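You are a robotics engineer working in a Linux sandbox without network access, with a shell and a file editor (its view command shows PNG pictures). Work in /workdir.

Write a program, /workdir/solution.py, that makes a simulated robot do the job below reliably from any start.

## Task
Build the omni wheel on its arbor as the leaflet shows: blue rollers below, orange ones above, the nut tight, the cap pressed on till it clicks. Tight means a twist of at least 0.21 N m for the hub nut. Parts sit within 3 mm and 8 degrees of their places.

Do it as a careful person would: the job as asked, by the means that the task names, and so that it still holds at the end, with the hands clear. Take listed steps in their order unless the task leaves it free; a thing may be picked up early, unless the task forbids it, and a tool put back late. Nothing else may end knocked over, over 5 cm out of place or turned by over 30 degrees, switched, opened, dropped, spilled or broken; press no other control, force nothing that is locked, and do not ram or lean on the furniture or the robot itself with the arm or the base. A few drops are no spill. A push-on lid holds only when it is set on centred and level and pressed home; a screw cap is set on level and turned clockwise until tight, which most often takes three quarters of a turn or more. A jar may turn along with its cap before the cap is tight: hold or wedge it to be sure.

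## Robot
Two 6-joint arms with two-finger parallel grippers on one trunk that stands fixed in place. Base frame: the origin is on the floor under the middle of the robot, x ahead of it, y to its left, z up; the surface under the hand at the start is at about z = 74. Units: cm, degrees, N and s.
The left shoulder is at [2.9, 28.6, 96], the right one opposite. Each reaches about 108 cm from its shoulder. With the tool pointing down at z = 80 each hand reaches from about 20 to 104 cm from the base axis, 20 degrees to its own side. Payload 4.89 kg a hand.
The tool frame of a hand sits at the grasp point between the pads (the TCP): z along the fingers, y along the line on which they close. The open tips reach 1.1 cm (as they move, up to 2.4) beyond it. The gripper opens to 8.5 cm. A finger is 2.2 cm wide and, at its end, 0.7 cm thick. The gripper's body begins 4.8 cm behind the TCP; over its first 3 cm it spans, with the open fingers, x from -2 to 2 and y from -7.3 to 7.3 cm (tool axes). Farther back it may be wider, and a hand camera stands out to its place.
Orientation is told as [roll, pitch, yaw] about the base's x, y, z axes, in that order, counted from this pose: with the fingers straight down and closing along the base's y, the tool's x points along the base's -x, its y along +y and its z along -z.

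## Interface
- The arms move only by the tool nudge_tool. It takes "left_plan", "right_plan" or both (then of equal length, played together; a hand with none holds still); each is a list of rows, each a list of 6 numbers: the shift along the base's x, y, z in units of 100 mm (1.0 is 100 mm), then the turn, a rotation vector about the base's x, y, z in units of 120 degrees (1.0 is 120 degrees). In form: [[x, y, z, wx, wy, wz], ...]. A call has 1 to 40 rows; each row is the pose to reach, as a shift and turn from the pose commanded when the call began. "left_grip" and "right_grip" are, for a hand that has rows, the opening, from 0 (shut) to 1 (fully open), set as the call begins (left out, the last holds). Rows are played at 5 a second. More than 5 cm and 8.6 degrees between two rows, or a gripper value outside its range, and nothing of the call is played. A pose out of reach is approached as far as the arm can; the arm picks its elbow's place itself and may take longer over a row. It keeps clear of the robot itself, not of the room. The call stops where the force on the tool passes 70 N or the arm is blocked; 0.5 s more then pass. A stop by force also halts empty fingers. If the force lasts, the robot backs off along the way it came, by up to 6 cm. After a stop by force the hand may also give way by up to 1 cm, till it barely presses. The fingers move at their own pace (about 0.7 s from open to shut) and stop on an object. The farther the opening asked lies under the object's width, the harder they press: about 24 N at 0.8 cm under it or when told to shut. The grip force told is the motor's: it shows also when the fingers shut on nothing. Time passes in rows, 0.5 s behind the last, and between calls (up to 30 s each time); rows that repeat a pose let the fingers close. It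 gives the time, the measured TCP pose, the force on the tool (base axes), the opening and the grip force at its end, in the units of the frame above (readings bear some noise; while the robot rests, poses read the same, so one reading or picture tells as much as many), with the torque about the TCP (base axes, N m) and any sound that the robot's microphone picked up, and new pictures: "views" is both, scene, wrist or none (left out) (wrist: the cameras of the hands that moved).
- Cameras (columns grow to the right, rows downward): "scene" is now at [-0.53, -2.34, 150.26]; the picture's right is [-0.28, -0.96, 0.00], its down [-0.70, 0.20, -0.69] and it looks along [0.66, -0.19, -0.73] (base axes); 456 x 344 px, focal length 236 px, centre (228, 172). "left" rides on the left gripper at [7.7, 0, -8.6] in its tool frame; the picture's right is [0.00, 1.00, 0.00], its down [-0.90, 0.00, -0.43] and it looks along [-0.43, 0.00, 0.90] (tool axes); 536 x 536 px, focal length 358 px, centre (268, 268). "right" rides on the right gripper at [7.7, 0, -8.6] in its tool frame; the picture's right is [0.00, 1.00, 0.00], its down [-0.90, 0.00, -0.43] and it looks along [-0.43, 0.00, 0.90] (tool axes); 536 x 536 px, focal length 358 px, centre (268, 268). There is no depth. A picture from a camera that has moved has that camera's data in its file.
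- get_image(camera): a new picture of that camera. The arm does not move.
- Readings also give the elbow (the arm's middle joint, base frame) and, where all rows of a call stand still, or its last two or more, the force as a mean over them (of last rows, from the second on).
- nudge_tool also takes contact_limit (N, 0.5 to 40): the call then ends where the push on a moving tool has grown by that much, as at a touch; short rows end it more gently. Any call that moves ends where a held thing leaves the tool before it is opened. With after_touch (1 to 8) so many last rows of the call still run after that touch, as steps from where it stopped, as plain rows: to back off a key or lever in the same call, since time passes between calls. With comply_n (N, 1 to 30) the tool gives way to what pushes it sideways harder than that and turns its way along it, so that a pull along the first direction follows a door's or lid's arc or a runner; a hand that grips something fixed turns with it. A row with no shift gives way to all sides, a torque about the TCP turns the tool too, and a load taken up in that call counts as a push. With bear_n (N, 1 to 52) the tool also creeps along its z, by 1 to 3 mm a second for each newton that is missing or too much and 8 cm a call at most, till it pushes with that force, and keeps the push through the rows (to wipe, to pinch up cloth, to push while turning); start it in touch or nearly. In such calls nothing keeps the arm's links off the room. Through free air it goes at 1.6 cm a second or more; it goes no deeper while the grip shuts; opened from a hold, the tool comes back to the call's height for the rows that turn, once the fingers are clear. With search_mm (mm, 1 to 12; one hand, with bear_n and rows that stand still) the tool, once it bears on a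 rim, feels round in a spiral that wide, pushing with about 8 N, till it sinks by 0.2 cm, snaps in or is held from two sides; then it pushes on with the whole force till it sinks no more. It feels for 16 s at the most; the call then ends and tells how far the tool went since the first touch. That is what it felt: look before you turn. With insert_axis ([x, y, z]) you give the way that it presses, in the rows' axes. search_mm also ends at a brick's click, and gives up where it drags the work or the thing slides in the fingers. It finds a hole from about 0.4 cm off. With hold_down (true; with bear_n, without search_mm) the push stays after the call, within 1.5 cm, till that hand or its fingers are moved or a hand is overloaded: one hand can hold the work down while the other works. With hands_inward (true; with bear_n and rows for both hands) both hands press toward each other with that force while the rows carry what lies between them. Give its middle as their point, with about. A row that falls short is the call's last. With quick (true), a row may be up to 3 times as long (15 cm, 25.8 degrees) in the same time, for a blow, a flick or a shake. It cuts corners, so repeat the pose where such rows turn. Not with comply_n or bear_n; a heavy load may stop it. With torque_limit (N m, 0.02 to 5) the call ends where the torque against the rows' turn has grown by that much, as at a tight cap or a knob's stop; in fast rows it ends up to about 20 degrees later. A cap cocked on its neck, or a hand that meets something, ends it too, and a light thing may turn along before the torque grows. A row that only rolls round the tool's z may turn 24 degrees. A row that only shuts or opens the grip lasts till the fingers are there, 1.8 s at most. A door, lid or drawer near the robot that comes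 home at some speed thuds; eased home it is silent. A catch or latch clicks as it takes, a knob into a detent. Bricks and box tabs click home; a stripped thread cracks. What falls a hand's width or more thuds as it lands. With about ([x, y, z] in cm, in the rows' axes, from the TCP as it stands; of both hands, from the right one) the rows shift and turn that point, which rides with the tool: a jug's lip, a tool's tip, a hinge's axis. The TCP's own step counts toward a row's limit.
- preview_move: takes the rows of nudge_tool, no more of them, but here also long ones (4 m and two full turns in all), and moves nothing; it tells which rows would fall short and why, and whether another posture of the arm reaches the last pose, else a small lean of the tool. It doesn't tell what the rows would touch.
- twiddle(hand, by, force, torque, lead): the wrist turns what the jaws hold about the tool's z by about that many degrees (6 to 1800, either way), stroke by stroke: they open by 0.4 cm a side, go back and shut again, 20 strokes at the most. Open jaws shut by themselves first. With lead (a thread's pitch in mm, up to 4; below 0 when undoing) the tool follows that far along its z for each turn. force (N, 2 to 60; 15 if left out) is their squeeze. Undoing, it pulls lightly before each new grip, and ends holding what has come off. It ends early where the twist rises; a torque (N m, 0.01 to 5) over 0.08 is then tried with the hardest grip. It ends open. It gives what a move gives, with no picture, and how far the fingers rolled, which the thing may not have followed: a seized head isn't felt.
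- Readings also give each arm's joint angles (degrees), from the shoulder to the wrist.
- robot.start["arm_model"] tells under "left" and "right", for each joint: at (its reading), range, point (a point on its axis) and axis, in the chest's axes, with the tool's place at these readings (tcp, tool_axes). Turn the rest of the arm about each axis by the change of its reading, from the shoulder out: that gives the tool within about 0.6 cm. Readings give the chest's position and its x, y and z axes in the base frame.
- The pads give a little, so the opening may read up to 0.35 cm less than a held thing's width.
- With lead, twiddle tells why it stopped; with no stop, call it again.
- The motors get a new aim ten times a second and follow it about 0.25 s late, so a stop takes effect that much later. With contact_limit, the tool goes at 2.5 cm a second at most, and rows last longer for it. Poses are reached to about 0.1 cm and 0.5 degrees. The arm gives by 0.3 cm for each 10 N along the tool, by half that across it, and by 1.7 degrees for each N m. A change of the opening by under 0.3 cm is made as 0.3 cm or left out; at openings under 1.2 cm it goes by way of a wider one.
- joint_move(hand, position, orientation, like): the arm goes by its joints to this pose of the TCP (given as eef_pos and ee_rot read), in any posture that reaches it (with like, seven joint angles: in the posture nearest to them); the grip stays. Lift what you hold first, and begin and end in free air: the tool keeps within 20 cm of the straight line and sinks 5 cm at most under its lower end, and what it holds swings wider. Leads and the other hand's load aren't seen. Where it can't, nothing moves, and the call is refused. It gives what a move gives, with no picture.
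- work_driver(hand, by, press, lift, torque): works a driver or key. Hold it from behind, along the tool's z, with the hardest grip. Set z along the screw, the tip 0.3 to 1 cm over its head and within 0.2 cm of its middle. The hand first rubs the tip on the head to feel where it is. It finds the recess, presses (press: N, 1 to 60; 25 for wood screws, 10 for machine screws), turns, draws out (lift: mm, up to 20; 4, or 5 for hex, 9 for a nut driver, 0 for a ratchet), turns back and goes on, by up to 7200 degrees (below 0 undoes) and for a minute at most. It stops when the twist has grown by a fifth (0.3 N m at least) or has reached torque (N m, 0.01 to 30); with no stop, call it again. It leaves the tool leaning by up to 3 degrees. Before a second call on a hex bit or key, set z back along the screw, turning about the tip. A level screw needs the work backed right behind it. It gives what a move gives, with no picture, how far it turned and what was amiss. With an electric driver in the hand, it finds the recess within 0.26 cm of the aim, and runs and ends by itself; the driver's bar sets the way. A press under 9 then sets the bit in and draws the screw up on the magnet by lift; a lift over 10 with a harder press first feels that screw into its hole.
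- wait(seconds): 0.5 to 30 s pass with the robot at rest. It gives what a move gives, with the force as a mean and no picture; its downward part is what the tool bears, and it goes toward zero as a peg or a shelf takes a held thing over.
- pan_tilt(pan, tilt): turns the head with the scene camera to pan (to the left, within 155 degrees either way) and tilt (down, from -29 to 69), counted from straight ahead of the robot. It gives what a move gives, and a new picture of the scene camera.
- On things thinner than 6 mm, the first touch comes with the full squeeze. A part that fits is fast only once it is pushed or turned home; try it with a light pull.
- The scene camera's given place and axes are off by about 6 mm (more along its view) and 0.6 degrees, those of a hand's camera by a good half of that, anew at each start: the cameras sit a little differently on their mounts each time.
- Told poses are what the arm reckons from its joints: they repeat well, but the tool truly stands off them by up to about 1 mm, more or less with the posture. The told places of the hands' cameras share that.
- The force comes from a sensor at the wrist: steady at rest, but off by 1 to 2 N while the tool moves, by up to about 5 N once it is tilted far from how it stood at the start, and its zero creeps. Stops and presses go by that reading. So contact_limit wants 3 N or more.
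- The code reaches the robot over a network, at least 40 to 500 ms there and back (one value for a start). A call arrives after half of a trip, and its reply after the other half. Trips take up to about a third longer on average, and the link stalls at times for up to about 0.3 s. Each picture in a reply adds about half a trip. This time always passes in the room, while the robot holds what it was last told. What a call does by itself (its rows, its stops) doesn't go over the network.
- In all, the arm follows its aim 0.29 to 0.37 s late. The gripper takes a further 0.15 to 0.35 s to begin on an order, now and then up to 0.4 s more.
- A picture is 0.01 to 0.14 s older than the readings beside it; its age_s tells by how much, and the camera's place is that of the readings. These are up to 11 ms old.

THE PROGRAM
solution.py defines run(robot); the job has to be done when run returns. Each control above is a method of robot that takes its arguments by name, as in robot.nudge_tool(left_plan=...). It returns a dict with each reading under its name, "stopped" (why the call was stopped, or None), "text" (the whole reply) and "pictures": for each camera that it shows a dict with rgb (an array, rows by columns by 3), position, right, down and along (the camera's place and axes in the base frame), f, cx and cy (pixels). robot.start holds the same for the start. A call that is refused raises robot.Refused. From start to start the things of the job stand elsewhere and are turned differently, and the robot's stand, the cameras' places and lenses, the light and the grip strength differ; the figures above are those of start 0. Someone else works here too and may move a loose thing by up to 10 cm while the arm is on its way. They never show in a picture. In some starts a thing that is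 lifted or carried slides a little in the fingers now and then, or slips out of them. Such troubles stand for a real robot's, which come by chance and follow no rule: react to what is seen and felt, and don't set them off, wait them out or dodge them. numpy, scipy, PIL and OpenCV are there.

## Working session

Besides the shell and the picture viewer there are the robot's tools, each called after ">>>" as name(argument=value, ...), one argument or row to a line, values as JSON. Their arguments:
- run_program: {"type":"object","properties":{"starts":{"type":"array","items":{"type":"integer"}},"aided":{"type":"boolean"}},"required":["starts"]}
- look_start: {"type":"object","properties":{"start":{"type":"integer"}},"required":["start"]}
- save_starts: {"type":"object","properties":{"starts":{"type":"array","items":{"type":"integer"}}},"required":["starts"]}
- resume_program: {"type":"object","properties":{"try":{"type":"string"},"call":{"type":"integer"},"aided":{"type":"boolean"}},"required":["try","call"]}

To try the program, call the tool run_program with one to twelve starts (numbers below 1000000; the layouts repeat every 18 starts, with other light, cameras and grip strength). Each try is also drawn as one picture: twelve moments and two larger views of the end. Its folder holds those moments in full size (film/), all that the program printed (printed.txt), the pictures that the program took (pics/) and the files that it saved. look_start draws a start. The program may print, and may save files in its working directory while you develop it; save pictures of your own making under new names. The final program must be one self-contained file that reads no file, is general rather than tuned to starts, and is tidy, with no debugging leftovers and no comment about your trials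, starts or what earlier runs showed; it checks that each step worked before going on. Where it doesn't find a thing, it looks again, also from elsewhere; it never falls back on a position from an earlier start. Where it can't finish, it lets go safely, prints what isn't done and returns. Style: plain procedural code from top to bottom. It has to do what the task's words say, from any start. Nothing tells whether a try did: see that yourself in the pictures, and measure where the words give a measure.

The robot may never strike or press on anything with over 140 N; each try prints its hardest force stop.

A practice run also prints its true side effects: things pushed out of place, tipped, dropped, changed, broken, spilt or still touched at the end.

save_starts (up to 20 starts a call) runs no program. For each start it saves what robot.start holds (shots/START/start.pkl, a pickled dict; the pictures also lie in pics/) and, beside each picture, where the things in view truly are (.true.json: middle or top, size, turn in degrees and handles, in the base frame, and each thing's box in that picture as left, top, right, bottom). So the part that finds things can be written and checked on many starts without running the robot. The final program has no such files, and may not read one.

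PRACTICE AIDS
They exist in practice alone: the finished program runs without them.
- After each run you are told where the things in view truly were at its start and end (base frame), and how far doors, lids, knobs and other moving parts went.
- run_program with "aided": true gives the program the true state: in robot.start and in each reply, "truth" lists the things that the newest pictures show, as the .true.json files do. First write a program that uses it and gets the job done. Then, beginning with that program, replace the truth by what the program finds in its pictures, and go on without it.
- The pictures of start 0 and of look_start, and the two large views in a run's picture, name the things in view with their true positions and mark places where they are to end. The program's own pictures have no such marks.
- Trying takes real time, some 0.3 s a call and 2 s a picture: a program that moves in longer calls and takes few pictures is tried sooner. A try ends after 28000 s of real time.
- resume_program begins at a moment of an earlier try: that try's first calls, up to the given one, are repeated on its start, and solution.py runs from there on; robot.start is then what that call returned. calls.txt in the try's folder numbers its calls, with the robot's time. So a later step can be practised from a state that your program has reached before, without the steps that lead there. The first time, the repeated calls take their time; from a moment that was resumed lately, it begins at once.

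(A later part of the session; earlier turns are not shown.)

View /workdir/view/a.png

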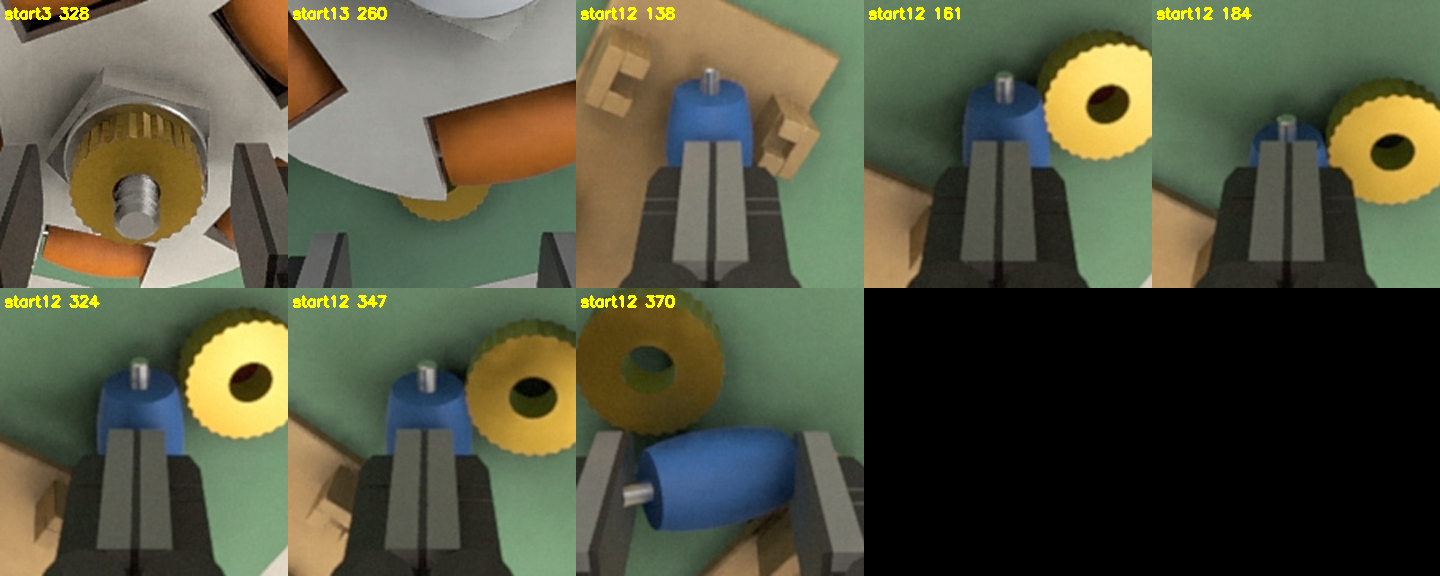

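```bash
cd /workdir; for s in 1 2 3 4 8 9 13; do grep -e "grasp" runs/014_start$s/log.txt | awk -v s=$s '{m=0; for(i=1;i<=NF;i++) if($i ~ /^m-?[0-9]/) m=substr($i,2)+0; if(m<0.25||$4=="False") print s,$0}' | sed -e 's/  */ /g; s/\[ /[/g; s/ ax \[[^]]*\] yaw [-0-9.]*//' | cut -d' ' -f1,3,5- | cut -c1-150; done; echo; for s in 1 2 3 4 8 9 13; do echo "$s: $(grep -e ' height ' runs/014_start$s/log.txt | awk '{printf "%s ",$4}')"; done; grep -h "NOT SEATED\|outline" runs/014_start*/log.txt | awk '/NOT/{print} /outline/{gsub(/[][]/," ");m=0;for(i=4;i<=NF;i++){v=$i<0?-$i:$i;if(v>m)m=v}; if(m>1.8)print}' | cut -c1-120
```

```text
1 #126 True [83.22 -9.66 78.05] yaw 5 lean [0. -0.] o4.7 m0.07 c0.09 open 3.92 held carrier [-0.04 0.19 1.68] s0.81 n485
1 #205 False [69.1 -27.65 78.56] yaw -36 lean [-13. 7.] o3.4 m-0.27 c0.59 open 3.41 held None
1 #228 False [69.63 -28.57 78.54] yaw -40 lean [4. 17.] o3.4 m-0.44 c0.77 open 3.41 held None
1 #251 False [68.3 -27.01 78.63] yaw -40 lean [-9. 12.] o3.4 m-0.62 c1.04 open 3.41 held None
1 #272 True [68.31 -29.13 77.52] yaw 47 lean [3. 3.] o5.6 m-0.23 c0.30 open 4.2 held orange [-0.8 0. 1.75] s0.89 n103
1 #304 True [85.32 -49.96 77.56] yaw -1 lean [0. -0.] o5.3 m0.24 c0.00 open 3.92 held cover [0.02 0.2 1.65] s0.89 n279
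1 #344 True [89.5 -22.1 76.88] yaw 0 lean [-0. 10.] o4.4 m0.13 c0.21 open 2.97 held nut [-0. -0.02 1.57] s0.84 n67
2 #126 True [87.3 12.35 77.78] yaw 2 lean [1. -19.] o4.7 m-0.25 c0.35 open 3.92 held carrier [0.01 -0.23 1.69] s0.73 n487
2 #259 False [68.87 -12.51 78.47] yaw -40 lean [13. -8.] o3.4 m-0.09 c0.59 open 3.4 held None
2 #282 False [69.16 -12.4 78.34] yaw -41 lean [14. -7.] o3.4 m-0.46 c0.59 open 3.4 held None
2 #303 True [68.86 -11.29 78.34] yaw -45 lean [-0. -21.] o3.4 m-0.56 c0.86 open 1.64 held orange [-0. 0.01 2.9 ] s0.71 n42
2 #335 True [85.04 -36.87 77.37] yaw 17 lean [0. -0.] o5.3 m0.23 c0.01 open 3.92 held cover [0.06 -0.23 1.64] s0.89 n272
3 #114 True [82.6 3.7 77.92] yaw 0 lean [0. -0.] o4.7 m0.07 c0.09 open 3.91 held carrier [0. -0.19 1.62] s0.75 n480
3 #189 True [65.02 -45.18 77.12] yaw -73 lean [2. -8.] o3.4 m-0.14 c0.29 open 1.97 held orange [0.69 0.01 1.91] s0.89 n57
3 #217 False [73.81 -40.36 78.09] yaw 24 lean [3. 25.] o3.4 m-0.12 c0.59 open 3.41 held None
3 #238 True [74.42 -39.13 76.97] yaw 29 lean [-12. 18.] o3.4 m-0.36 c0.61 open 1.92 held orange [1.42 0.01 2.18] s0.89 n73
3 #270 True [83.09 -46.41 77.39] yaw 13 lean [0. -0.] o5.3 m0.23 c0.01 open 3.91 held cover [0. -0.21 1.64] s0.85 n280
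4 #138 True [88.01 14.24 77.86] yaw 15 lean [7. -26.] o4.7 m-0.47 c0.61 open 3.92 held carrier [-0. -0.2 1.8] s0.73 n469
4 #161 True [87.48 9.48 77.79] yaw 10 lean [3. -18.] o4.7 m-0.26 c0.36 open 3.92 held carrier [-0.04 -0.2 1.63] s0.75 n478
4 #258 True [79.5 -42.89 77.42] yaw 17 lean [0. 0.] o5.3 m0.23 c0.01 open 3.92 held cover [-0.05 -0.22 1.65] s0.89 n285
8 #114 True [81.27 2.54 78.03] yaw -16 lean [0. 0.] o4.7 m0.06 c0.10 open 3.93 held carrier [-0.03 -0.19 1.67] s0.70 n480
8 #215 True [70.56 -12.75 77.53] yaw -63 lean [-1. 2.] o5.0 m-0.25 c0.32 open 4.2 held orange [0.01 0.01 1.8 ] s0.94 n106
8 #250 True [84.08 -43.15 77.49] yaw -8 lean [-0. -0.] o5.3 m0.24 c0.00 open 3.93 held cover [-0.05 0.2 1.7 ] s0.85 n273
8 #290 True [89.6 -23.42 76.87] yaw -0 lean [0. 10.] o4.4 m0.09 c0.21 open 2.92 held nut [-0.05 0. 1.61] s0.97 n67
9 #135 True [57.02 -7.77 77.42] yaw 90 lean [-0. 5.] o5.6 m-0.00 c0.24 open 4.2 held blue [-0.01 -0.01 1.8 ] s0.72 n103
9 #177 True [71.7 2.37 77.9 ] yaw -10 lean [0. 0.] o4.7 m0.07 c0.09 open 3.92 held carrier [0.04 0.19 1.59] s0.72 n494
9 #280 False [63.13 -16.65 76.84] yaw 3 lean [1. -19.] o5.6 m-0.05 c0.55 open 5.64 held None
9 #303 False [64.21 -16.49 76.99] yaw 18 lean [6. -18.] o5.6 m-0.60 c0.67 open 5.64 held None
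9 #325 False [62.39 -17.38 77.16] yaw 0 lean [0. -17.] o3.4 m-0.38 c0.53 open 3.4 held None
9 #346 True [62.38 -17.36 77.17] yaw -0 lean [0. -17.] o3.4 m-0.64 c0.53 open 1.92 held orange [0.29 -0.01 1.73] s0.88 n40
9 #381 True [71.13 -35.34 77.37] yaw -2 lean [0. -0.] o5.3 m0.24 c0.00 open 3.92 held cover [0.02 -0.23 1.65] s0.89 n283
13 #126 True [86.15 10.48 77.89] yaw 26 lean [4. -9.] o4.7 m-0.16 c0.31 open 3.92 held carrier [0.04 -0.2 1.66] s0.75 n490
13 #224 True [83.52 -27.9 77.39] yaw 1 lean [0. -0.] o5.3 m0.24 c0.00 open 3.92 held cover [-0.01 0.21 1.59] s0.86 n283
13 #476 False [88.26 -16.73 76.77] yaw 0 lean [-0. 10.] o4.4 m0.13 c0.21 open 4.36 held None

1: 0.04 -0.02 0.05 0.03 0.17 -0.03 0.05 0.04 0.04 0.01 0.10 0.02 0.06 0.82 0.24 -0.44 
2: 0.05 0.01 0.02 -0.07 0.01 -0.07 -0.02 0.05 0.02 0.37 0.14 0.08 0.11 0.89 0.22 -0.44 
3: 0.03 -0.01 -0.03 0.04 0.02 -0.05 0.02 0.03 0.04 0.15 0.12 0.62 0.02 0.02 0.13 0.88 
4: 0.06 0.36 -0.07 0.01 0.20 -0.06 -0.02 0.03 0.01 0.03 0.02 0.00 2.05 0.02 0.05 0.86 0.21 -0.54 
8: -0.02 0.04 0.29 -0.00 -0.02 -0.04 0.02 0.04 0.34 0.17 1.07 0.15 -0.04 -0.05 0.85 0.22 -0.48 
9: 0.14 -0.02 0.02 0.05 0.13 -0.03 0.03 0.02 0.18 0.10 1.03 0.20 -0.02 0.03 0.86 0.22 -0.52 
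13: 0.01 0.01 -0.09 0.02 0.37 -0.05 -0.07 0.02 -0.05 0.01 -0.04 0.02 0.03 
 379 #123   outline  -0.3  1.9  0.2 -1.2 
```

```bash
cd /workdir; ls; ls dev; wc -l dev/p*.py solution.py; cat dev/build.sh; cat dev/p1_shapes.py dev/p2_vision.py
```

```text
__pycache__
dev
pics
runs
shots
solution.py
start0
view
ba0.py
base.py
build.sh
cal0.pkl
cal12.pkl
dbg.py
lg.sh
m.py
meas.py
meas2.py
mont.py
old_p1.py
old_p2.py
p1_shapes.py
p2_vision.py
p3_motion.py
p4_survey.py
p5_handle.py
p6_build.py
q.py
stock12.pkl
t1.py
t10.py
t11.py
t12.py
t13.py
t14.py
t15.py
t16.py
t2.py
t3.py
t4.py
t5.py
t6.py
t7.py
t8.py
t9.py
truth.pkl
v.py
v2.py
x0.npy
x1.py
x2.py
x3.py
x4.py
x5.py
x6.py
xc.py
xl.py
   171 dev/p1_shapes.py
   270 dev/p2_vision.py
    93 dev/p3_motion.py
   112 dev/p4_survey.py
   216 dev/p5_handle.py
   229 dev/p6_build.py
  1162 solution.py
  2253 total
#!/bin/bash
# usage: build.sh parts...
cd /workdir; out=""; for p in "$@"; do out="$out dev/$p.py"; done; cat $out > solution.py; python3 -m py_compile solution.py && wc -l solution.py
"""Builds the omni wheel on its arbor with the right hand, guided by that hand's camera and by touch.

Lengths are in cm, angles in degrees, forces in N. A "thing" is a dict with its kind, its place p and its axes R.
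"""
from itertools import product
from types import SimpleNamespace

import cv2
import numpy as np
from scipy.spatial import cKDTree
from scipy.spatial.transform import Rotation

state = SimpleNamespace()


# ---------------------------------------------------------------- geometry

UP = np.array([0.0, 0.0, 1.0])
LEVEL = np.zeros(3)


def turned(vector):
    """Rotation matrix of a rotation vector in degrees."""
    return Rotation.from_rotvec(np.asarray(vector, float), degrees=True).as_matrix()


def heading(angle):
    return np.array([np.cos(np.radians(angle)), np.sin(np.radians(angle)), 0.0])


def bearing(vector):
    return np.degrees(np.arctan2(vector[1], vector[0]))


def wrapped(angle, period=360):
    return (angle + period / 2) % period - period / 2


def spun(points, angle):
    return np.asarray(points, float) @ turned(angle * UP)[:2, :2].T


def ring(radius, corners=40, start=0.0):
    return np.array([radius * heading(start + 360 * k / corners)[:2] for k in range(corners)])


def pentagon(apothem):
    return ring(apothem / np.cos(np.radians(36)), 5, 36)


def block(x, y, half_x, half_y):
    return np.array([[x + a * half_x, y + b * half_y] for a, b in ((-1, -1), (1, -1), (1, 1), (-1, 1))])


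def lattice(half_x, half_y, step):
    """Level grid of points about the origin, rows along y and columns along x."""
    x, y = np.meshgrid(*(step * np.arange(-int(half / step), int(half / step) + 1) for half in (half_x, half_y)))
    return np.dstack([x, y, 0 * x])


def upright(kind, place, yaw):
    return {"kind": kind, "p": np.array(place, float), "R": turned(yaw * UP)}


def placed(points, thing):
    return thing["p"] + points @ thing["R"].T


def relative(thing, frame):
    return dict(thing, p=(thing["p"] - frame["p"]) @ frame["R"], R=frame["R"].T @ thing["R"])


def absolute(thing, frame):
    return dict(thing, p=placed(thing["p"], frame), R=frame["R"] @ thing["R"])


def apart(thing, other):
    return np.linalg.norm((thing["p"] - other["p"])[:2])


# ---------------------------------------------------------------- the parts

ROLLERS, DISCS = ("blue", "orange"), ("carrier", "cover")
DECK = 2.1             # height of one carrier, which is also the step between the two rows of rollers
AXLE = 4.2             # length of a roller's axle
SEAT_RADIUS = 4.5      # from the arbor to the axle of a seated roller
SEAT_DEPTH = 0.45      # from a carrier's top down to that axle
STUD_TOP = 5.95        # from the lower carrier's top up to the end of the stud


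def lobe(slot=0.0):
    """Outline of the lobe between the pockets at 0 and 72 degrees, with axle slots of the given half width."""
    notch = [(SEAT_RADIUS + a * slot, b) for a, b in ((-1, 1.57), (-1, 2.18), (1, 2.18), (1, 1.57))] if slot else []
    side = np.array([(3.36, 1.57)] + notch)
    rim = [5.33 * heading(a)[:2] for a in np.linspace(17.13, 54.87, 7)]
    return np.vstack([side, rim, spun(side[::-1] * [1, -1], 72)])


def star(start):
    return np.vstack([spun(lobe(), start + 72 * k) for k in range(5)])


def roller_deck(start, floor):
    """Plate, slotted lobes and hub of a carrier whose top is at height 0 and whose first pocket is at start."""
    layers = ((0.0, floor, -0.6), (0.24, None, -0.15), (0.39, None, 0.0))
    lobes = [(spun(np.vstack([lobe(slot), 4.15 * heading(36)[:2]]), start + 72 * k), bottom, top)
             for k in range(5) for slot, bottom, top in layers]
    return [(spun(pentagon(3.36), start), floor, -1.08), (pentagon(1.75), -1.08, 0.0)] + lobes


def height_in(shape, at):
    index = np.clip(np.round((at[..., :2] + shape["half"]) / shape["cell"]), 0, len(shape["heights"]) - 1).astype(int)
    return shape["heights"][index[..., 1], index[..., 0]]


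def prism_shape(prisms, rest, colour, bore=None, rounded=(), yaws=(0,)):
    """Height map and edge samples of a stack of prisms (outline, bottom, top); rounded ones have no edges."""
    cell, half = 0.04, max(np.abs(outline).max() for outline, _, _ in prisms) + 0.5
    heights = np.full((int(2 * half / cell) + 1,) * 2, -99.0, np.float32)
    holes = [] if bore is None else [(bore, None, -99.0)]
    for outline, _, top in sorted([*prisms, *rounded], key=lambda prism: prism[2]) + holes:
        cv2.fillPoly(heights, [np.round((outline + half) / cell * 16).astype(np.int32)], top, shift=4)
    shape, samples = {"heights": heights, "half": half, "cell": cell, "rest": rest, "colour": colour, "yaws": yaws}, []
    for outline, bottom, top in prisms + [(outline[::-1], None, 0.0) for outline, _, _ in holes]:
        for a, b in zip(outline, np.roll(outline, -1, 0)):
            length = np.linalg.norm(b - a)
            along, count = (b - a) / length, max(1, int(length / 0.2))
            for share in (np.arange(count) + 0.5) / count:
                at, out = a + share * (b - a), np.array([along[1], -along[0]])
                beside = height_in(shape, at + 0.1 * out)
                if beside < top - 0.1 and height_in(shape, at - 0.1 * out) < top + 0.1:
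                    samples.append([*at, top, *along, 0, 0])
                if bottom is not None and beside < bottom + 0.1:
                    samples.append([*at, bottom, *along, 0, 1])
    samples, faces = np.array(samples), lattice(half, half, 0.35).reshape(-1, 3)
    faces[:, 2] = height_in(shape, faces)
    faces, low = faces[faces[:, 2] > -99], samples[:, 6] > 0
    return dict(shape, points=samples[:, :3], tangents=samples[:, 3:6], low=low, faces=faces, cloud=np.vstack([faces, samples[:, :3]]))


def round_shape(profile, rest, colour):
    """A convex solid about its z axis with the profile (z, radius)."""
    hull, faces = (np.vstack([np.c_[ring(radius * share, corners), np.full(corners, z)] for z, radius in profile])
                   for share, corners in ((1, 72), (0.7, 8)))
    return {"hull": hull, "faces": faces, "cloud": hull[::3], "rest": rest, "colour": colour, "yaws": (0,)}


def roller_shape(colour):
    """A barrel on its axle, which lies along x."""
    barrel = round_shape([(z, 1.0 - 0.2 * (z / 1.5) ** 2) for z in np.linspace(-1.5, 1.5, 21)], 1.0, colour)
    cloud = np.vstack([barrel["cloud"][:, ::-1], lattice(2.15, 0.15, 0.15).reshape(-1, 3) + 0.15 * UP])
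    return dict(barrel, hull=barrel["hull"][:, ::-1], faces=barrel["faces"][:, ::-1], cloud=cloud, yaws=range(0, 180, 12))


BORE = pentagon(1.01)
POST = [(pentagon(0.97), 0.0, 2.9), (ring(0.45, 12), 2.9, STUD_TOP)]
FORKS = [(block(x, y, 0.45, 0.7), 0.5, 1.85) for x in (-2.1, 2.1) for y in 4.4 * np.arange(-2, 3)]
FIFTH = range(0, 72, 4)
SHAPES = {  # rest is the height of a thing's origin over what it lies on
    "arbor": prism_shape(roller_deck(0, -1.48), 4.05, "pale", rounded=POST, yaws=FIFTH),
    "carrier": prism_shape([(star(0), -DECK, 0.65 - DECK)] + roller_deck(36, 0.65 - DECK), DECK, "dark", BORE, yaws=FIFTH),
    "cover": prism_shape([(star(36), -1.55, -0.9), (pentagon(1.75), -0.9, 0.0)], 1.55, "pale", BORE, yaws=FIFTH),
    "blue": roller_shape("blue"),
    "orange": roller_shape("orange"),
    "washer": prism_shape([(ring(1.7, 48), -0.3, 0.0)], 0.3, "pale", ring(0.52, 24)),
    "nut": prism_shape([(ring(1.48, 48), -1.0, 0.0)], 1.0, "brass", ring(0.5, 24)),
    "cap": round_shape([(-1.35, 0.9), (-0.25, 0.9), (-0.08, 0.82), (0.0, 0.66)], 1.35, "red"),
    "rack": prism_shape([(block(0, 0, 2.8, 11.0), 0.0, 0.5)] + FORKS, 0.0, "wood", yaws=range(0, 180, 5)),
    "stand": prism_shape([(block(0, 0, 2.2, 2.2), 0.0, 0.4)], 0.0, "wood", rounded=[(ring(0.45, 12), 0.4, 1.7)]),
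    "foot": prism_shape([(block(0, 0, 4.5, 6.0), 0.0, 0.6)], 0.0, "pale"),
}


# ---------------------------------------------------------------- seeing

MOUNT_PLACE = np.array([7.7, 0.0, -8.65])
MOUNT_AXES = np.array([[0.0, -0.9031, -0.4295], [1.0, 0.0, 0.0], [0.0, -0.4295, 0.9031]])
COLOURS = {  # ranges of hue, saturation and value
    "blue": [((200, 240), (0.45, 1), (0.09, 1))],
    "orange": [((13, 31), (0.68, 1), (0.09, 1))],
    "red": [((-15, 13), (0.45, 1), (0.09, 1))],
    "brass": [((35, 46), (0.66, 1), (0.09, 1)), ((46, 66), (0.33, 1), (0.09, 1))],
    "wood": [((24, 44), (0.28, 0.66), (0.09, 1))],
    "mat": [((85, 170), (0.15, 0.55), (0.09, 1))],
    "pale": [((0, 360), (0, 0.26), (0.38, 1))],
    "dark": [((0, 360), (0, 0.3), (0, 0.38))],
}
GREYS = ("pale", "dark")


def tip_depth(opening):
    """How far the finger tips reach beyond the TCP."""
    return np.sqrt(5.75 ** 2 - (opening / 2 - 0.565) ** 2) - 3.3


def finger_blocks(opening):
    """Convex pieces of the fingers and their links, as corner points in the tool frame."""
    tip, gap = tip_depth(opening), opening / 2
    pieces = [[(1.1, gap, tip), (1.1, gap + 0.75, tip), (1.1, gap, tip - 3.8), (1.1, gap + 0.75, tip - 3.8)],
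              [(0.8, gap + 0.7, tip - 0.7), (0.8, gap + 1.4, tip - 0.7), (0.8, gap + 0.7, tip - 4), (0.8, gap + 1.4, tip - 4)],
              [(1.95, gap + 0.1, tip - 3.8), (1.95, gap + 1.5, tip - 3.8), (1.4, gap + 3.1, tip - 4.4),
               (1.4, 6.4 + 0.11 * opening, -6.8), (1.95, 0.9, -6.8)]]
    return [np.array([(s * x, side * y, z) for x, y, z in piece for s in (-1, 1)]) for piece in pieces for side in (-1, 1)]


def make_view(picture, opening):
    """A picture with the pose of the tool that carried the camera."""
    axes = np.array([picture["right"], picture["down"], picture["along"]], float).T @ MOUNT_AXES.T
    axes = Rotation.from_matrix(axes).as_matrix()
    rgb = cv2.GaussianBlur(picture["rgb"].astype(np.float32), (0, 0), 0.7)
    return {"p": np.array(picture["position"], float) - axes @ MOUNT_PLACE, "R": axes, "f": picture["f"],
            "centre": np.array([picture["cx"], picture["cy"]]) - 0.5, "rgb": rgb, "opening": opening,
            "hsv": cv2.cvtColor(np.minimum(rgb / 255, 1), cv2.COLOR_RGB2HSV), "masks": {}}


def eye(view):
    """Place and axes of the camera, with the calibrated error of its mount."""
    return view["p"] + view["R"] @ state.lens_place, view["R"] @ state.lens_axes


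def project(view, points):
    place, axes = eye(view)
    local = (points - place) @ axes
    return local[..., :2] / np.maximum(local[..., 2:], 0.1) * view["f"] + view["centre"]


def sample(image, pixels):
    pixels = pixels.astype(np.float32)
    flat = pixels if pixels.ndim == 3 else pixels[None]
    values = cv2.remap(image, flat[..., 0], flat[..., 1], cv2.INTER_LINEAR)
    return values if pixels.ndim == 3 else values[0]


def mask(view, name):
    """Pixels of a colour, or ("clear") those that neither the hand nor the picture's border spoils."""
    if name not in view["masks"]:
        hue, saturation, value = cv2.split(view["hsv"])
        if name == "clear":
            found = np.zeros(hue.shape, np.uint8)
            found[3:-40, 3:-3] = 1
            for piece in finger_blocks(view["opening"]):
                corners = project(view, placed(piece, view))
                cv2.fillConvexPoly(found, cv2.convexHull(corners.round().astype(np.int32)), 0)
            found = cv2.erode(found, np.ones((7, 7), np.uint8))
        else:
            found = np.any([((hue - h[0]) % 360 <= h[1] - h[0]) & (s[0] <= saturation) & (saturation <= s[1])
                            & (v[0] <= value) & (value <= v[1]) for h, s, v in COLOURS[name]], 0)
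        view["masks"][name] = found.astype(np.float32)
    return view["masks"][name]


def hidden(thing, points, place):
    """Which points the body of a prism-shaped thing hides from a camera at place."""
    shape = SHAPES[thing["kind"]]
    points, place = (points - thing["p"]) @ thing["R"], (place - thing["p"]) @ thing["R"]
    rays = place - points
    rays /= np.linalg.norm(rays, axis=1, keepdims=True)
    steps = points[:, None] + rays[:, None] * np.r_[np.arange(0.2, 3, 0.15), np.arange(3, 11, 0.4)][:, None]
    return (height_in(shape, steps) > steps[..., 2] + 0.03).any(1)


def contour(thing, view):
    """Visible edge points of a thing and their normals in the picture."""
    shape, (place, _) = SHAPES[thing["kind"]], eye(view)
    if "hull" in shape:
        cloud = placed(shape["hull"], thing)
        pixels = project(view, cloud)
        order = cv2.convexHull((pixels - pixels.mean(0)).astype(np.float32), returnPoints=False)[:, 0]
        order = np.r_[order, order[0]]
        path = np.r_[0, np.cumsum(np.linalg.norm(np.diff(pixels[order], axis=0), axis=1))]
        marks = np.linspace(0, path[-1], int(np.clip(path[-1] / 2.5, 20, 120)), endpoint=False)
        points, ahead, behind = (np.stack([np.interp((marks + shift) % path[-1], path, c) for c in cloud[order].T], 1)
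                                 for shift in (0, 1, -1))
        tangents, keep = ahead - behind, True
    else:
        points, tangents = placed(shape["points"], thing), shape["tangents"] @ thing["R"].T
        rays = (place - points) / np.linalg.norm(place - points, axis=1, keepdims=True)
        facing = (np.cross(tangents, thing["R"][:, 2]) * rays).sum(1)
        keep = ~hidden(thing, points, place) & (~shape["low"] | (facing > 0.2))
    keep = keep & (sample(mask(view, "clear"), project(view, points)) > 0.99)
    points, tangents = points[keep], tangents[keep]
    along = project(view, points + 0.01 * tangents) - project(view, points)
    along /= np.linalg.norm(along, axis=1, keepdims=True) + 1e-9
    return points, np.c_[along[:, 1], -along[:, 0]]


def edge_offsets(view, pixels, normals, shape, reach):
    """Distance along each normal to the likeliest edge in the picture; nan where there is none."""
    steps = np.arange(-reach - 1.5, reach + 1.6, 0.5)
    lines = pixels[:, None] + steps[None, :, None] * normals[:, None]
    side = normals[:, None, ::-1] * [1, -1]
    rgb = sum(sample(view["rgb"], lines + k * side) for k in (-1, 0, 1)) / 3
    channels = rgb @ np.array([[0.33, 1, 0], [0.33, -1, 0.8], [0.33, 0, -0.8]]) * [0.4 if "hull" in shape else 1.2, 1, 1]
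    slope = np.linalg.norm(channels[:, 4:] - channels[:, :-4], axis=2)
    before, here, after = slope[:, :-2], slope[:, 1:-1], slope[:, 2:]
    steps, lines = steps[3:-3], lines[:, 3:-3]
    contrast = here / np.sqrt(rgb[:, 3:-3].mean(2) + 20)
    score = ((here >= before) & (here > after) & (contrast > 0.35)) * np.sqrt(contrast) * np.exp(-(steps / reach) ** 2)
    if "hull" in shape:
        inside, outside = (sample(mask(view, shape["colour"]), lines + k * normals[:, None]) for k in (-2.5, 3))
        score *= (inside > 0.5) & (outside < 0.5)
    rows, best = np.arange(len(pixels)), score.argmax(1)
    before, here, after = before[rows, best], here[rows, best], after[rows, best]
    offsets = steps[best] + 0.25 * (after - before) / np.maximum(2 * here - before - after, 1e-6)
    return np.where(score[rows, best] > 0, offsets, np.nan)


def refine(thing, views, spread, reaches=(7, 5, 3, 2, 2), calibrate=False):
    """Fits a thing's pose to the edges in the views, and with calibrate the camera's mount as well.

    spread holds the doubt about the given pose along and about the thing's own axes. The result's "support" is the share
    of the visible edges that the pictures bear out, and "seen" their number.
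    """
    thing, frame, shape = dict(thing), thing["R"], SHAPES[thing["kind"]]
    doubt = np.r_[spread[:3], np.radians(spread[3:]), [0.5] * 3, [0.01] * 3, [0.015] * 3 * len(views)] + 1e-5
    doubt[6:12] *= 1 if calibrate else 1e-4
    total = np.zeros(len(doubt))
    for reach in reaches:
        slopes, misses = [np.zeros((0, len(doubt)))], [np.zeros(0)]
        for k, view in enumerate(views):
            view = dict(view, p=view["p"] + total[12 + 3 * k:15 + 3 * k])
            points, normals = contour(thing, view)
            if len(points) == 0:
                continue
            place, axes = eye(view)
            local = (points - place) @ axes
            pull = np.c_[normals, -(normals * local[:, :2]).sum(1) / local[:, 2]] * view["f"] / local[:, 2:] @ axes.T
            slope = np.zeros((len(points), len(doubt)))
            slope[:, :6] = np.c_[pull @ frame, np.cross(points - thing["p"], pull) @ frame]
            slope[:, 6:12] = -np.c_[pull @ view["R"], np.cross(points - place, pull) @ view["R"]]
            slope[:, 12 + 3 * k:15 + 3 * k] = -pull
            slopes.append(slope)
            misses.append(edge_offsets(view, project(view, points), normals, shape, reach))
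        slope, miss = np.vstack(slopes), np.concatenate(misses)
        thing["seen"], found = len(miss), np.isfinite(miss)
        slope, miss, step = slope[found], miss[found], np.zeros(len(doubt))
        for scale in reach * np.array([0.7, 0.4, 0.25, 0.2]):
            weight = 1 / (1 + ((miss - slope @ step) / scale) ** 2) ** 2 / 0.6 ** 2
            step = np.linalg.solve(slope.T * weight @ slope + np.diag(doubt ** -2.0),
                                   slope.T * weight @ miss - total / doubt ** 2)
        total += step
        thing["p"] = thing["p"] + frame @ step[:3]
        thing["R"] = turned(np.degrees(frame @ step[3:6])) @ thing["R"]
        thing["support"] = (np.abs(miss - slope @ step) < 0.9).sum() / max(thing["seen"], 1)
        if calibrate:
            state.lens_place = state.lens_place + step[6:9]
            state.lens_axes = turned(np.degrees(step[9:12])) @ state.lens_axes
            for view in views:
                view["masks"].pop("clear", None)
    return thing


def has_colour(thing, views):
    """Whether the pictures show the thing's own colour where its faces would be."""
    shape = SHAPES[thing["kind"]]
    clear, right = (np.hstack([sample(mask(view, name), project(view, placed(shape["faces"], thing))) for view in views])
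                    for name in ("clear", shape["colour"]))
    return clear @ right > 0.55 * clear.sum()


def confirmed(thing, views):
    return thing["support"] > 0.4 and thing["seen"] > 15 and has_colour(thing, views)


def silhouette(view, things):
    covered = np.zeros(view["rgb"].shape[:2], np.uint8)
    for thing in things:
        outline = project(view, placed(SHAPES[thing["kind"]]["cloud"], thing))
        cv2.fillConvexPoly(covered, cv2.convexHull(outline.round().astype(np.int32)), 1)
    return cv2.dilate(covered, np.ones((9, 9), np.uint8))


def without(view, things):
    """The view with the things blanked out."""
    return dict(view, masks={"clear": mask(view, "clear") * (1 - silhouette(view, things))})


# ---------------------------------------------------------------- searching

GRID = 0.2


def lay_out(views, grid, colour):
    """The views as seen from above on a level grid: the share of a colour, or else the edges' doubled directions."""
    total, weight = 0, 0
    for view in views:
        pixels = project(view, grid)
        clear = sample(mask(view, "clear"), pixels)
        if colour not in GREYS:
            seated = silhouette(view, [thing for thing in state.built if thing["kind"] == colour])
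            layer = sample(mask(view, colour) * (1 - seated), pixels)
        else:
            flat = np.log(sample(view["rgb"], pixels) + 12)
            slope = cv2.Sobel(flat, -1, 1, 0) + 1j * cv2.Sobel(flat, -1, 0, 1)
            layer = (slope ** 2).sum(2) / ((np.abs(slope) ** 2).sum(2) + 0.5)
        total, weight = total + clear * layer, weight + clear
    field = total / np.maximum(weight, 1)
    return [cv2.GaussianBlur(part.astype(np.float32), (0, 0), 1.0) for part in (field.real, field.imag)]


def stencil(shape):
    """Points and weights that match a resting thing: its footprint if it has a colour, else its upper edges."""
    if shape["colour"] not in GREYS:
        corners = shape.get("hull", shape["cloud"])
        outline = cv2.convexHull(corners[:, :2].astype(np.float32))
        points = lattice(*np.abs(corners).max(0)[:2] + 1, GRID).reshape(-1, 3) + UP * np.median(corners[:, 2])
        depth = np.array([cv2.pointPolygonTest(outline, tuple(point[:2]), True) for point in points])
        inside, around = depth > 0, (depth < -0.3) & (depth > -0.9)
        return points, inside / inside.sum() - 0.7 * around / around.sum()
    points, normals = shape["points"][~shape["low"]], shape["tangents"][~shape["low"]] @ [1j, -1, 0]
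    return points, normals ** 2 / len(points)


def matches(kind, views, area, lifts):
    """Rough poses of the things of a kind in an area (a frame with half sizes), the best match first."""
    shape = SHAPES[kind]
    colour, by_edges, (points, weights) = shape["colour"], shape["colour"] in GREYS, stencil(shape)
    size = int(np.linalg.norm(points[:, :2], axis=1).max() / GRID) + 2
    grid = placed(lattice(*np.add(area["half"], size * GRID), GRID), area)
    levels = np.round(points[:, 2] / 0.8)
    scores, poses = [], []
    for lift in lifts:
        grid[..., 2] = state.floor + lift + shape["rest"]
        fields = {level: lay_out(views, grid + UP * points[levels == level, 2].mean(), colour) for level in set(levels)}
        for yaw in shape["yaws"]:
            cells, score = np.round(spun(points[:, :2], yaw) / GRID).astype(int) + size, -0.01 * lift
            for level, field in fields.items():
                kernel = np.zeros((2 * size + 1,) * 2, complex)
                np.add.at(kernel, tuple(cells[levels == level].T[::-1]), weights[levels == level])
                kernel *= np.exp(2j * np.radians(yaw)) if by_edges else 1
                score += cv2.filter2D(field[0], -1, kernel.real) + (cv2.filter2D(field[1], -1, kernel.imag) if by_edges else 0)
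            scores.append(score[size:-size, size:-size])
            poses.append((grid[0, 0, 2], yaw + bearing(area["R"][:, 0])))
    best, which, grid = np.max(scores, 0), np.argmax(scores, 0), grid[size:-size, size:-size]
    found = []
    while len(found) < 8 and best.max() > (0.1 if by_edges else 0.3):
        at = np.unravel_index(best.argmax(), best.shape)
        height, yaw = poses[which[at]]
        found.append(dict(upright(kind, [*grid[at][:2], height], yaw), score=best[at]))
        best[np.linalg.norm(grid - grid[at], axis=2) < 0.75 * size * GRID] = 0
    return [thing for thing in found if has_colour(thing, views)]
```

```bash
cd /workdir; cat dev/p3_motion.py dev/p4_survey.py
```

```text
# ---------------------------------------------------------------- moving

DOWN = np.diag([-1.0, 1.0, -1.0])
REACH = 81.0           # greatest distance from the shoulder to the first joint of the wrist
MAX_YAW = 130


def attitude(yaw, lean=LEVEL):
    """Tool axes: fingers down, turned by yaw, then leaned by a level rotation vector."""
    return turned(lean) @ turned(yaw * UP) @ DOWN


def lean_and_yaw(axes):
    pivot = np.cross(-UP, axes[:, 2])
    lean = pivot / max(np.linalg.norm(pivot), 1e-9) * np.degrees(np.arccos(min(1.0, -axes[2, 2])))
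    return lean, bearing(-(turned(-lean) @ axes)[:, 0])


def stretch(pose):
    """Distance from the shoulder to the wrist that a tool pose needs."""
    wrist = pose["p"] - 24.2 * pose["R"][:, 2] - state.shoulder
    across = heading(bearing(wrist) - np.degrees(np.arcsin(13.3 / np.linalg.norm(wrist[:2]))) + 90)
    link = np.cross(across, pose["R"][:, 2])
    return np.linalg.norm(wrist + 10 * link / np.linalg.norm(link) - 13.3 * across)


def within_reach(pose, pivot):
    """The pose, leaned about pivot toward the robot as far as the arm's reach demands."""
    lean = turned(heading(bearing(pivot - state.shoulder) - 90))
    for _ in range(40):
        if stretch(pose) > REACH:
            pose = {"p": pivot + lean @ (pose["p"] - pivot), "R": lean @ pose["R"]}
    return pose


def shifted(pose, shift):
    return dict(pose, p=pose["p"] + shift)


def reading(name):
    return np.array(state.reply["right_" + name], float)


def read_pose():
    return {"p": reading("eef_pos"), "R": Rotation.from_euler("xyz", reading("ee_rot"), degrees=True).as_matrix() @ DOWN}


def between(first, last, pace):
    """Poses that lead from first to last in even steps, without turning the wrist through its end."""
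    first, last = (np.hstack([pose["p"], *lean_and_yaw(pose["R"])]) for pose in (first, last))
    turn = np.linalg.norm((last - first)[3:6]) + abs(last[6] - first[6])
    count = int(max(1, np.ceil(np.linalg.norm((last - first)[:3]) / pace), np.ceil(turn / 8)))
    return [{"p": row[:3], "R": attitude(row[6], row[3:6])} for row in np.linspace(first, last, count + 1)[1:]]


def move(*poses, pace=4.0, opening=None, rest=0, **options):
    """Leads the tool through the poses at pace cm a row; tells whether it got there."""
    path = [state.tool]
    for pose in poses:
        path += between(path[-1], pose, pace)
    path = path[1:] + path[-1:] * rest
    if opening is not None:
        options["right_grip"] = opening / 8.5
    while path:
        start, part, path = state.tool, path[:30], path[30:]
        rows = [[*(pose["p"] - start["p"]) / 10, *Rotation.from_matrix(pose["R"] @ start["R"].T).as_rotvec(degrees=True) / 120]
                for pose in part]
        state.reply = state.robot.nudge_tool(right_plan=rows, **options)
        state.tool, line = part[-1], part[-1]["p"] - start["p"]
        if state.reply["stopped"] and "contact_limit" in options:
            state.tool = shifted(start, line * (line @ (reading("eef_pos") - start["p"])) / (line @ line))
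            return False
        if state.reply["stopped"] or "out of reach" in state.reply["text"]:
            state.tool = read_pose()
            return False
    return True


def look(*poses, rest=1, **options):
    """Moves, then takes a picture with the hand's camera, whose place also corrects the reckoned pose."""
    move(*poses, rest=rest, **options)
    view = make_view(state.robot.get_image(camera="right")["pictures"]["right"], float(reading("opening")))
    drift = view["p"] - state.tool["p"]
    state.tool = shifted(state.tool, drift - 0.75 * np.clip(drift, -0.15, 0.15))
    return view


def viewpoint(target, distance, yaw, lean=LEVEL):
    """Tool pose from which the camera sees target a little off the picture's middle, away from the fingers."""
    axes = attitude(yaw, lean)
    return within_reach({"p": target - axes @ (MOUNT_PLACE + distance * np.array([-0.28, 0.0, 0.96])), "R": axes}, target)


# ---------------------------------------------------------------- the bench

PARTS = {"blue": 5, "carrier": 1, "orange": 5, "cover": 1, "washer": 1, "nut": 1, "cap": 1}
LIFTS = (0.0, 0.6, 1.2)    # how far over the mat a loose part may rest


class Unfinished(Exception):
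    """The job cannot be carried on."""


def outline_mat(green, grid):
    """Frame and half sizes of the largest green patch, with x across the bench; None unless it is mat-sized."""
    count, labels, stats, _ = cv2.connectedComponentsWithStats(cv2.morphologyEx(np.uint8(green), cv2.MORPH_OPEN, np.ones((3, 3))))
    if count < 2:
        return None
    points = grid[labels == 1 + stats[1:, cv2.CC_STAT_AREA].argmax()]
    middle, _, angle = cv2.minAreaRect(points[:, :2].astype(np.float32))
    mat = upright("mat", [*middle, state.floor], wrapped(angle, 90))
    mat["half"] = np.abs((points - mat["p"]) @ mat["R"]).max(0)[:2]
    return mat if mat["half"].min() > 10 else None


def find_mat():
    """Finds the green mat roughly with the head camera."""
    for pan in (None, -20, 10, -45, 40):
        reply = state.robot.start if pan is None else state.robot.pan_tilt(pan=pan, tilt=46)
        picture, grid = reply["pictures"]["scene"], lattice(50, 80, 0.5) + [75, 0, state.floor]
        local = (grid - picture["position"]) @ np.array([picture["right"], picture["down"], picture["along"]]).T
        pixels = local[..., :2] / np.maximum(local[..., 2:], 1) * picture["f"] + [picture["cx"], picture["cy"]]
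        hsv = cv2.cvtColor(sample(picture["rgb"].astype(np.float32), pixels) / 255, cv2.COLOR_RGB2HSV)
        state.mat = outline_mat(mask({"hsv": hsv, "masks": {}}, "mat"), grid)
        if state.mat:
            return
    raise Unfinished("the mat was not found")


def overview(yaw=0):
    """Pictures of the whole mat and the bench around it."""
    x, y = state.mat["half"] * [0.5, 0.72]
    targets = placed(np.array([(-x, -y, 0), (-x, 0, 0), (-x, y, 0), (x, y, 0), (x, 0, 0), (x, -y, 0)]), state.mat)
    poses = [viewpoint(target, 35, yaw) for target in targets]
    move(within_reach(shifted(state.tool, UP * max(0, state.floor + 17 - state.tool["p"][2])), state.tool["p"]), opening=8.5)
    return [look(pose) for pose in poses]


def recognise(kind, views, area, lifts=LIFTS):
    """The things of a kind whose edges the views bear out, the best match first."""
    found = []
    for thing in matches(kind, views, area, lifts):
        if not found or thing["score"] > 0.55 * found[0]["score"]:
            thing = refine(thing, views, doubt_about(kind), (9, 6, 4, 3, 2))
            if confirmed(thing, views):
                found.append(thing)
    return found


def doubt_about(kind):
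    if kind in ROLLERS:
        return [0.5, 0.5, 0.5, 0, 6, 10]
    return [0.5, 0.5, 0.5, 2, 2, 5 if len(SHAPES[kind]["yaws"]) > 1 else 0]


def find_wheel():
    """Finds the lower carrier on its arbor and, from several sides of it, how the camera sits on the hand."""
    for yaw in (0, 30, -30):
        views = overview(yaw)
        grid = placed(lattice(*state.mat["half"] + 10, GRID), state.mat)
        state.mat = outline_mat(lay_out(views, grid, "mat")[0] > 0.5, grid) or state.mat
        for wheel in matches("arbor", views, state.mat, [0.0])[:2]:
            sides = [(0, 15), (0, -20), (-65, 0), (-125, -20), (-90, 18), (65, 0), (125, -20), (90, 18)]
            close = [look(viewpoint(wheel["p"], 23, yaw, pitch * heading(yaw - 90))) for yaw, pitch in sides]
            state.lens_place, state.lens_axes = MOUNT_PLACE, MOUNT_AXES
            wheel = refine(wheel, close[:2], [0.7, 0.7, 0.7, 0, 0, 4], (14, 10, 7, 5))
            state.wheel = refine(wheel, close, [1, 1, 1, 0, 0, 4], (20, 14, 10, 7, 5, 3, 2, 2), calibrate=True)
            if state.wheel["support"] > 0.5:
                state.floor = state.mat["p"][2] = state.wheel["p"][2] - SHAPES["arbor"]["rest"]
                return views
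    raise Unfinished("the lower carrier was not found on its arbor")


def take_stock(views, margin):
    """Notes where the loose parts lie: on the mat, up to margin beside it, or else on the wheel."""
    bench = dict(shifted(state.mat, -state.mat["R"][:, 0]), half=state.mat["half"] + [3.5, margin])
    state.loose = []
    for kind, count in PARTS.items():
        missing = count - sum(thing["kind"] == kind for thing in state.built)
        found = [thing for thing in recognise(kind, views, bench) if apart(thing, state.wheel) > 5] if missing else []
        if len(found) < missing:
            found += recognise(kind, views, dict(state.wheel, half=(6, 6)), np.arange(2.5, 10, 0.7))
        state.loose += found[:missing]


def survey():
    """Finds the wheel, the loose parts, and the fixtures that the fingers have to keep clear of."""
    find_mat()
    views = find_wheel()
    take_stock(views, 7)
    under = [("foot", state.wheel)] + [("stand", thing) for thing in state.loose
                                       if thing["kind"] == "washer" and thing["p"][2] > state.floor + 1]
    state.fixtures = [upright(kind, [*thing["p"][:2], state.floor], bearing(state.mat["R"][:, 0])) for kind, thing in under]
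    state.fixtures += recognise("rack", views, state.mat, [0.0])[:2]


def search_for(kind):
    """Looks over the bench anew, from several sides if need be, until a loose part of a kind is known."""
    for yaw in (0, 35, -35):
        if not any(thing["kind"] == kind for thing in state.loose):
            take_stock(overview(yaw), 14)
    if not any(thing["kind"] == kind for thing in state.loose):
        raise Unfinished(f"no loose part of the kind '{kind}' was found")
```

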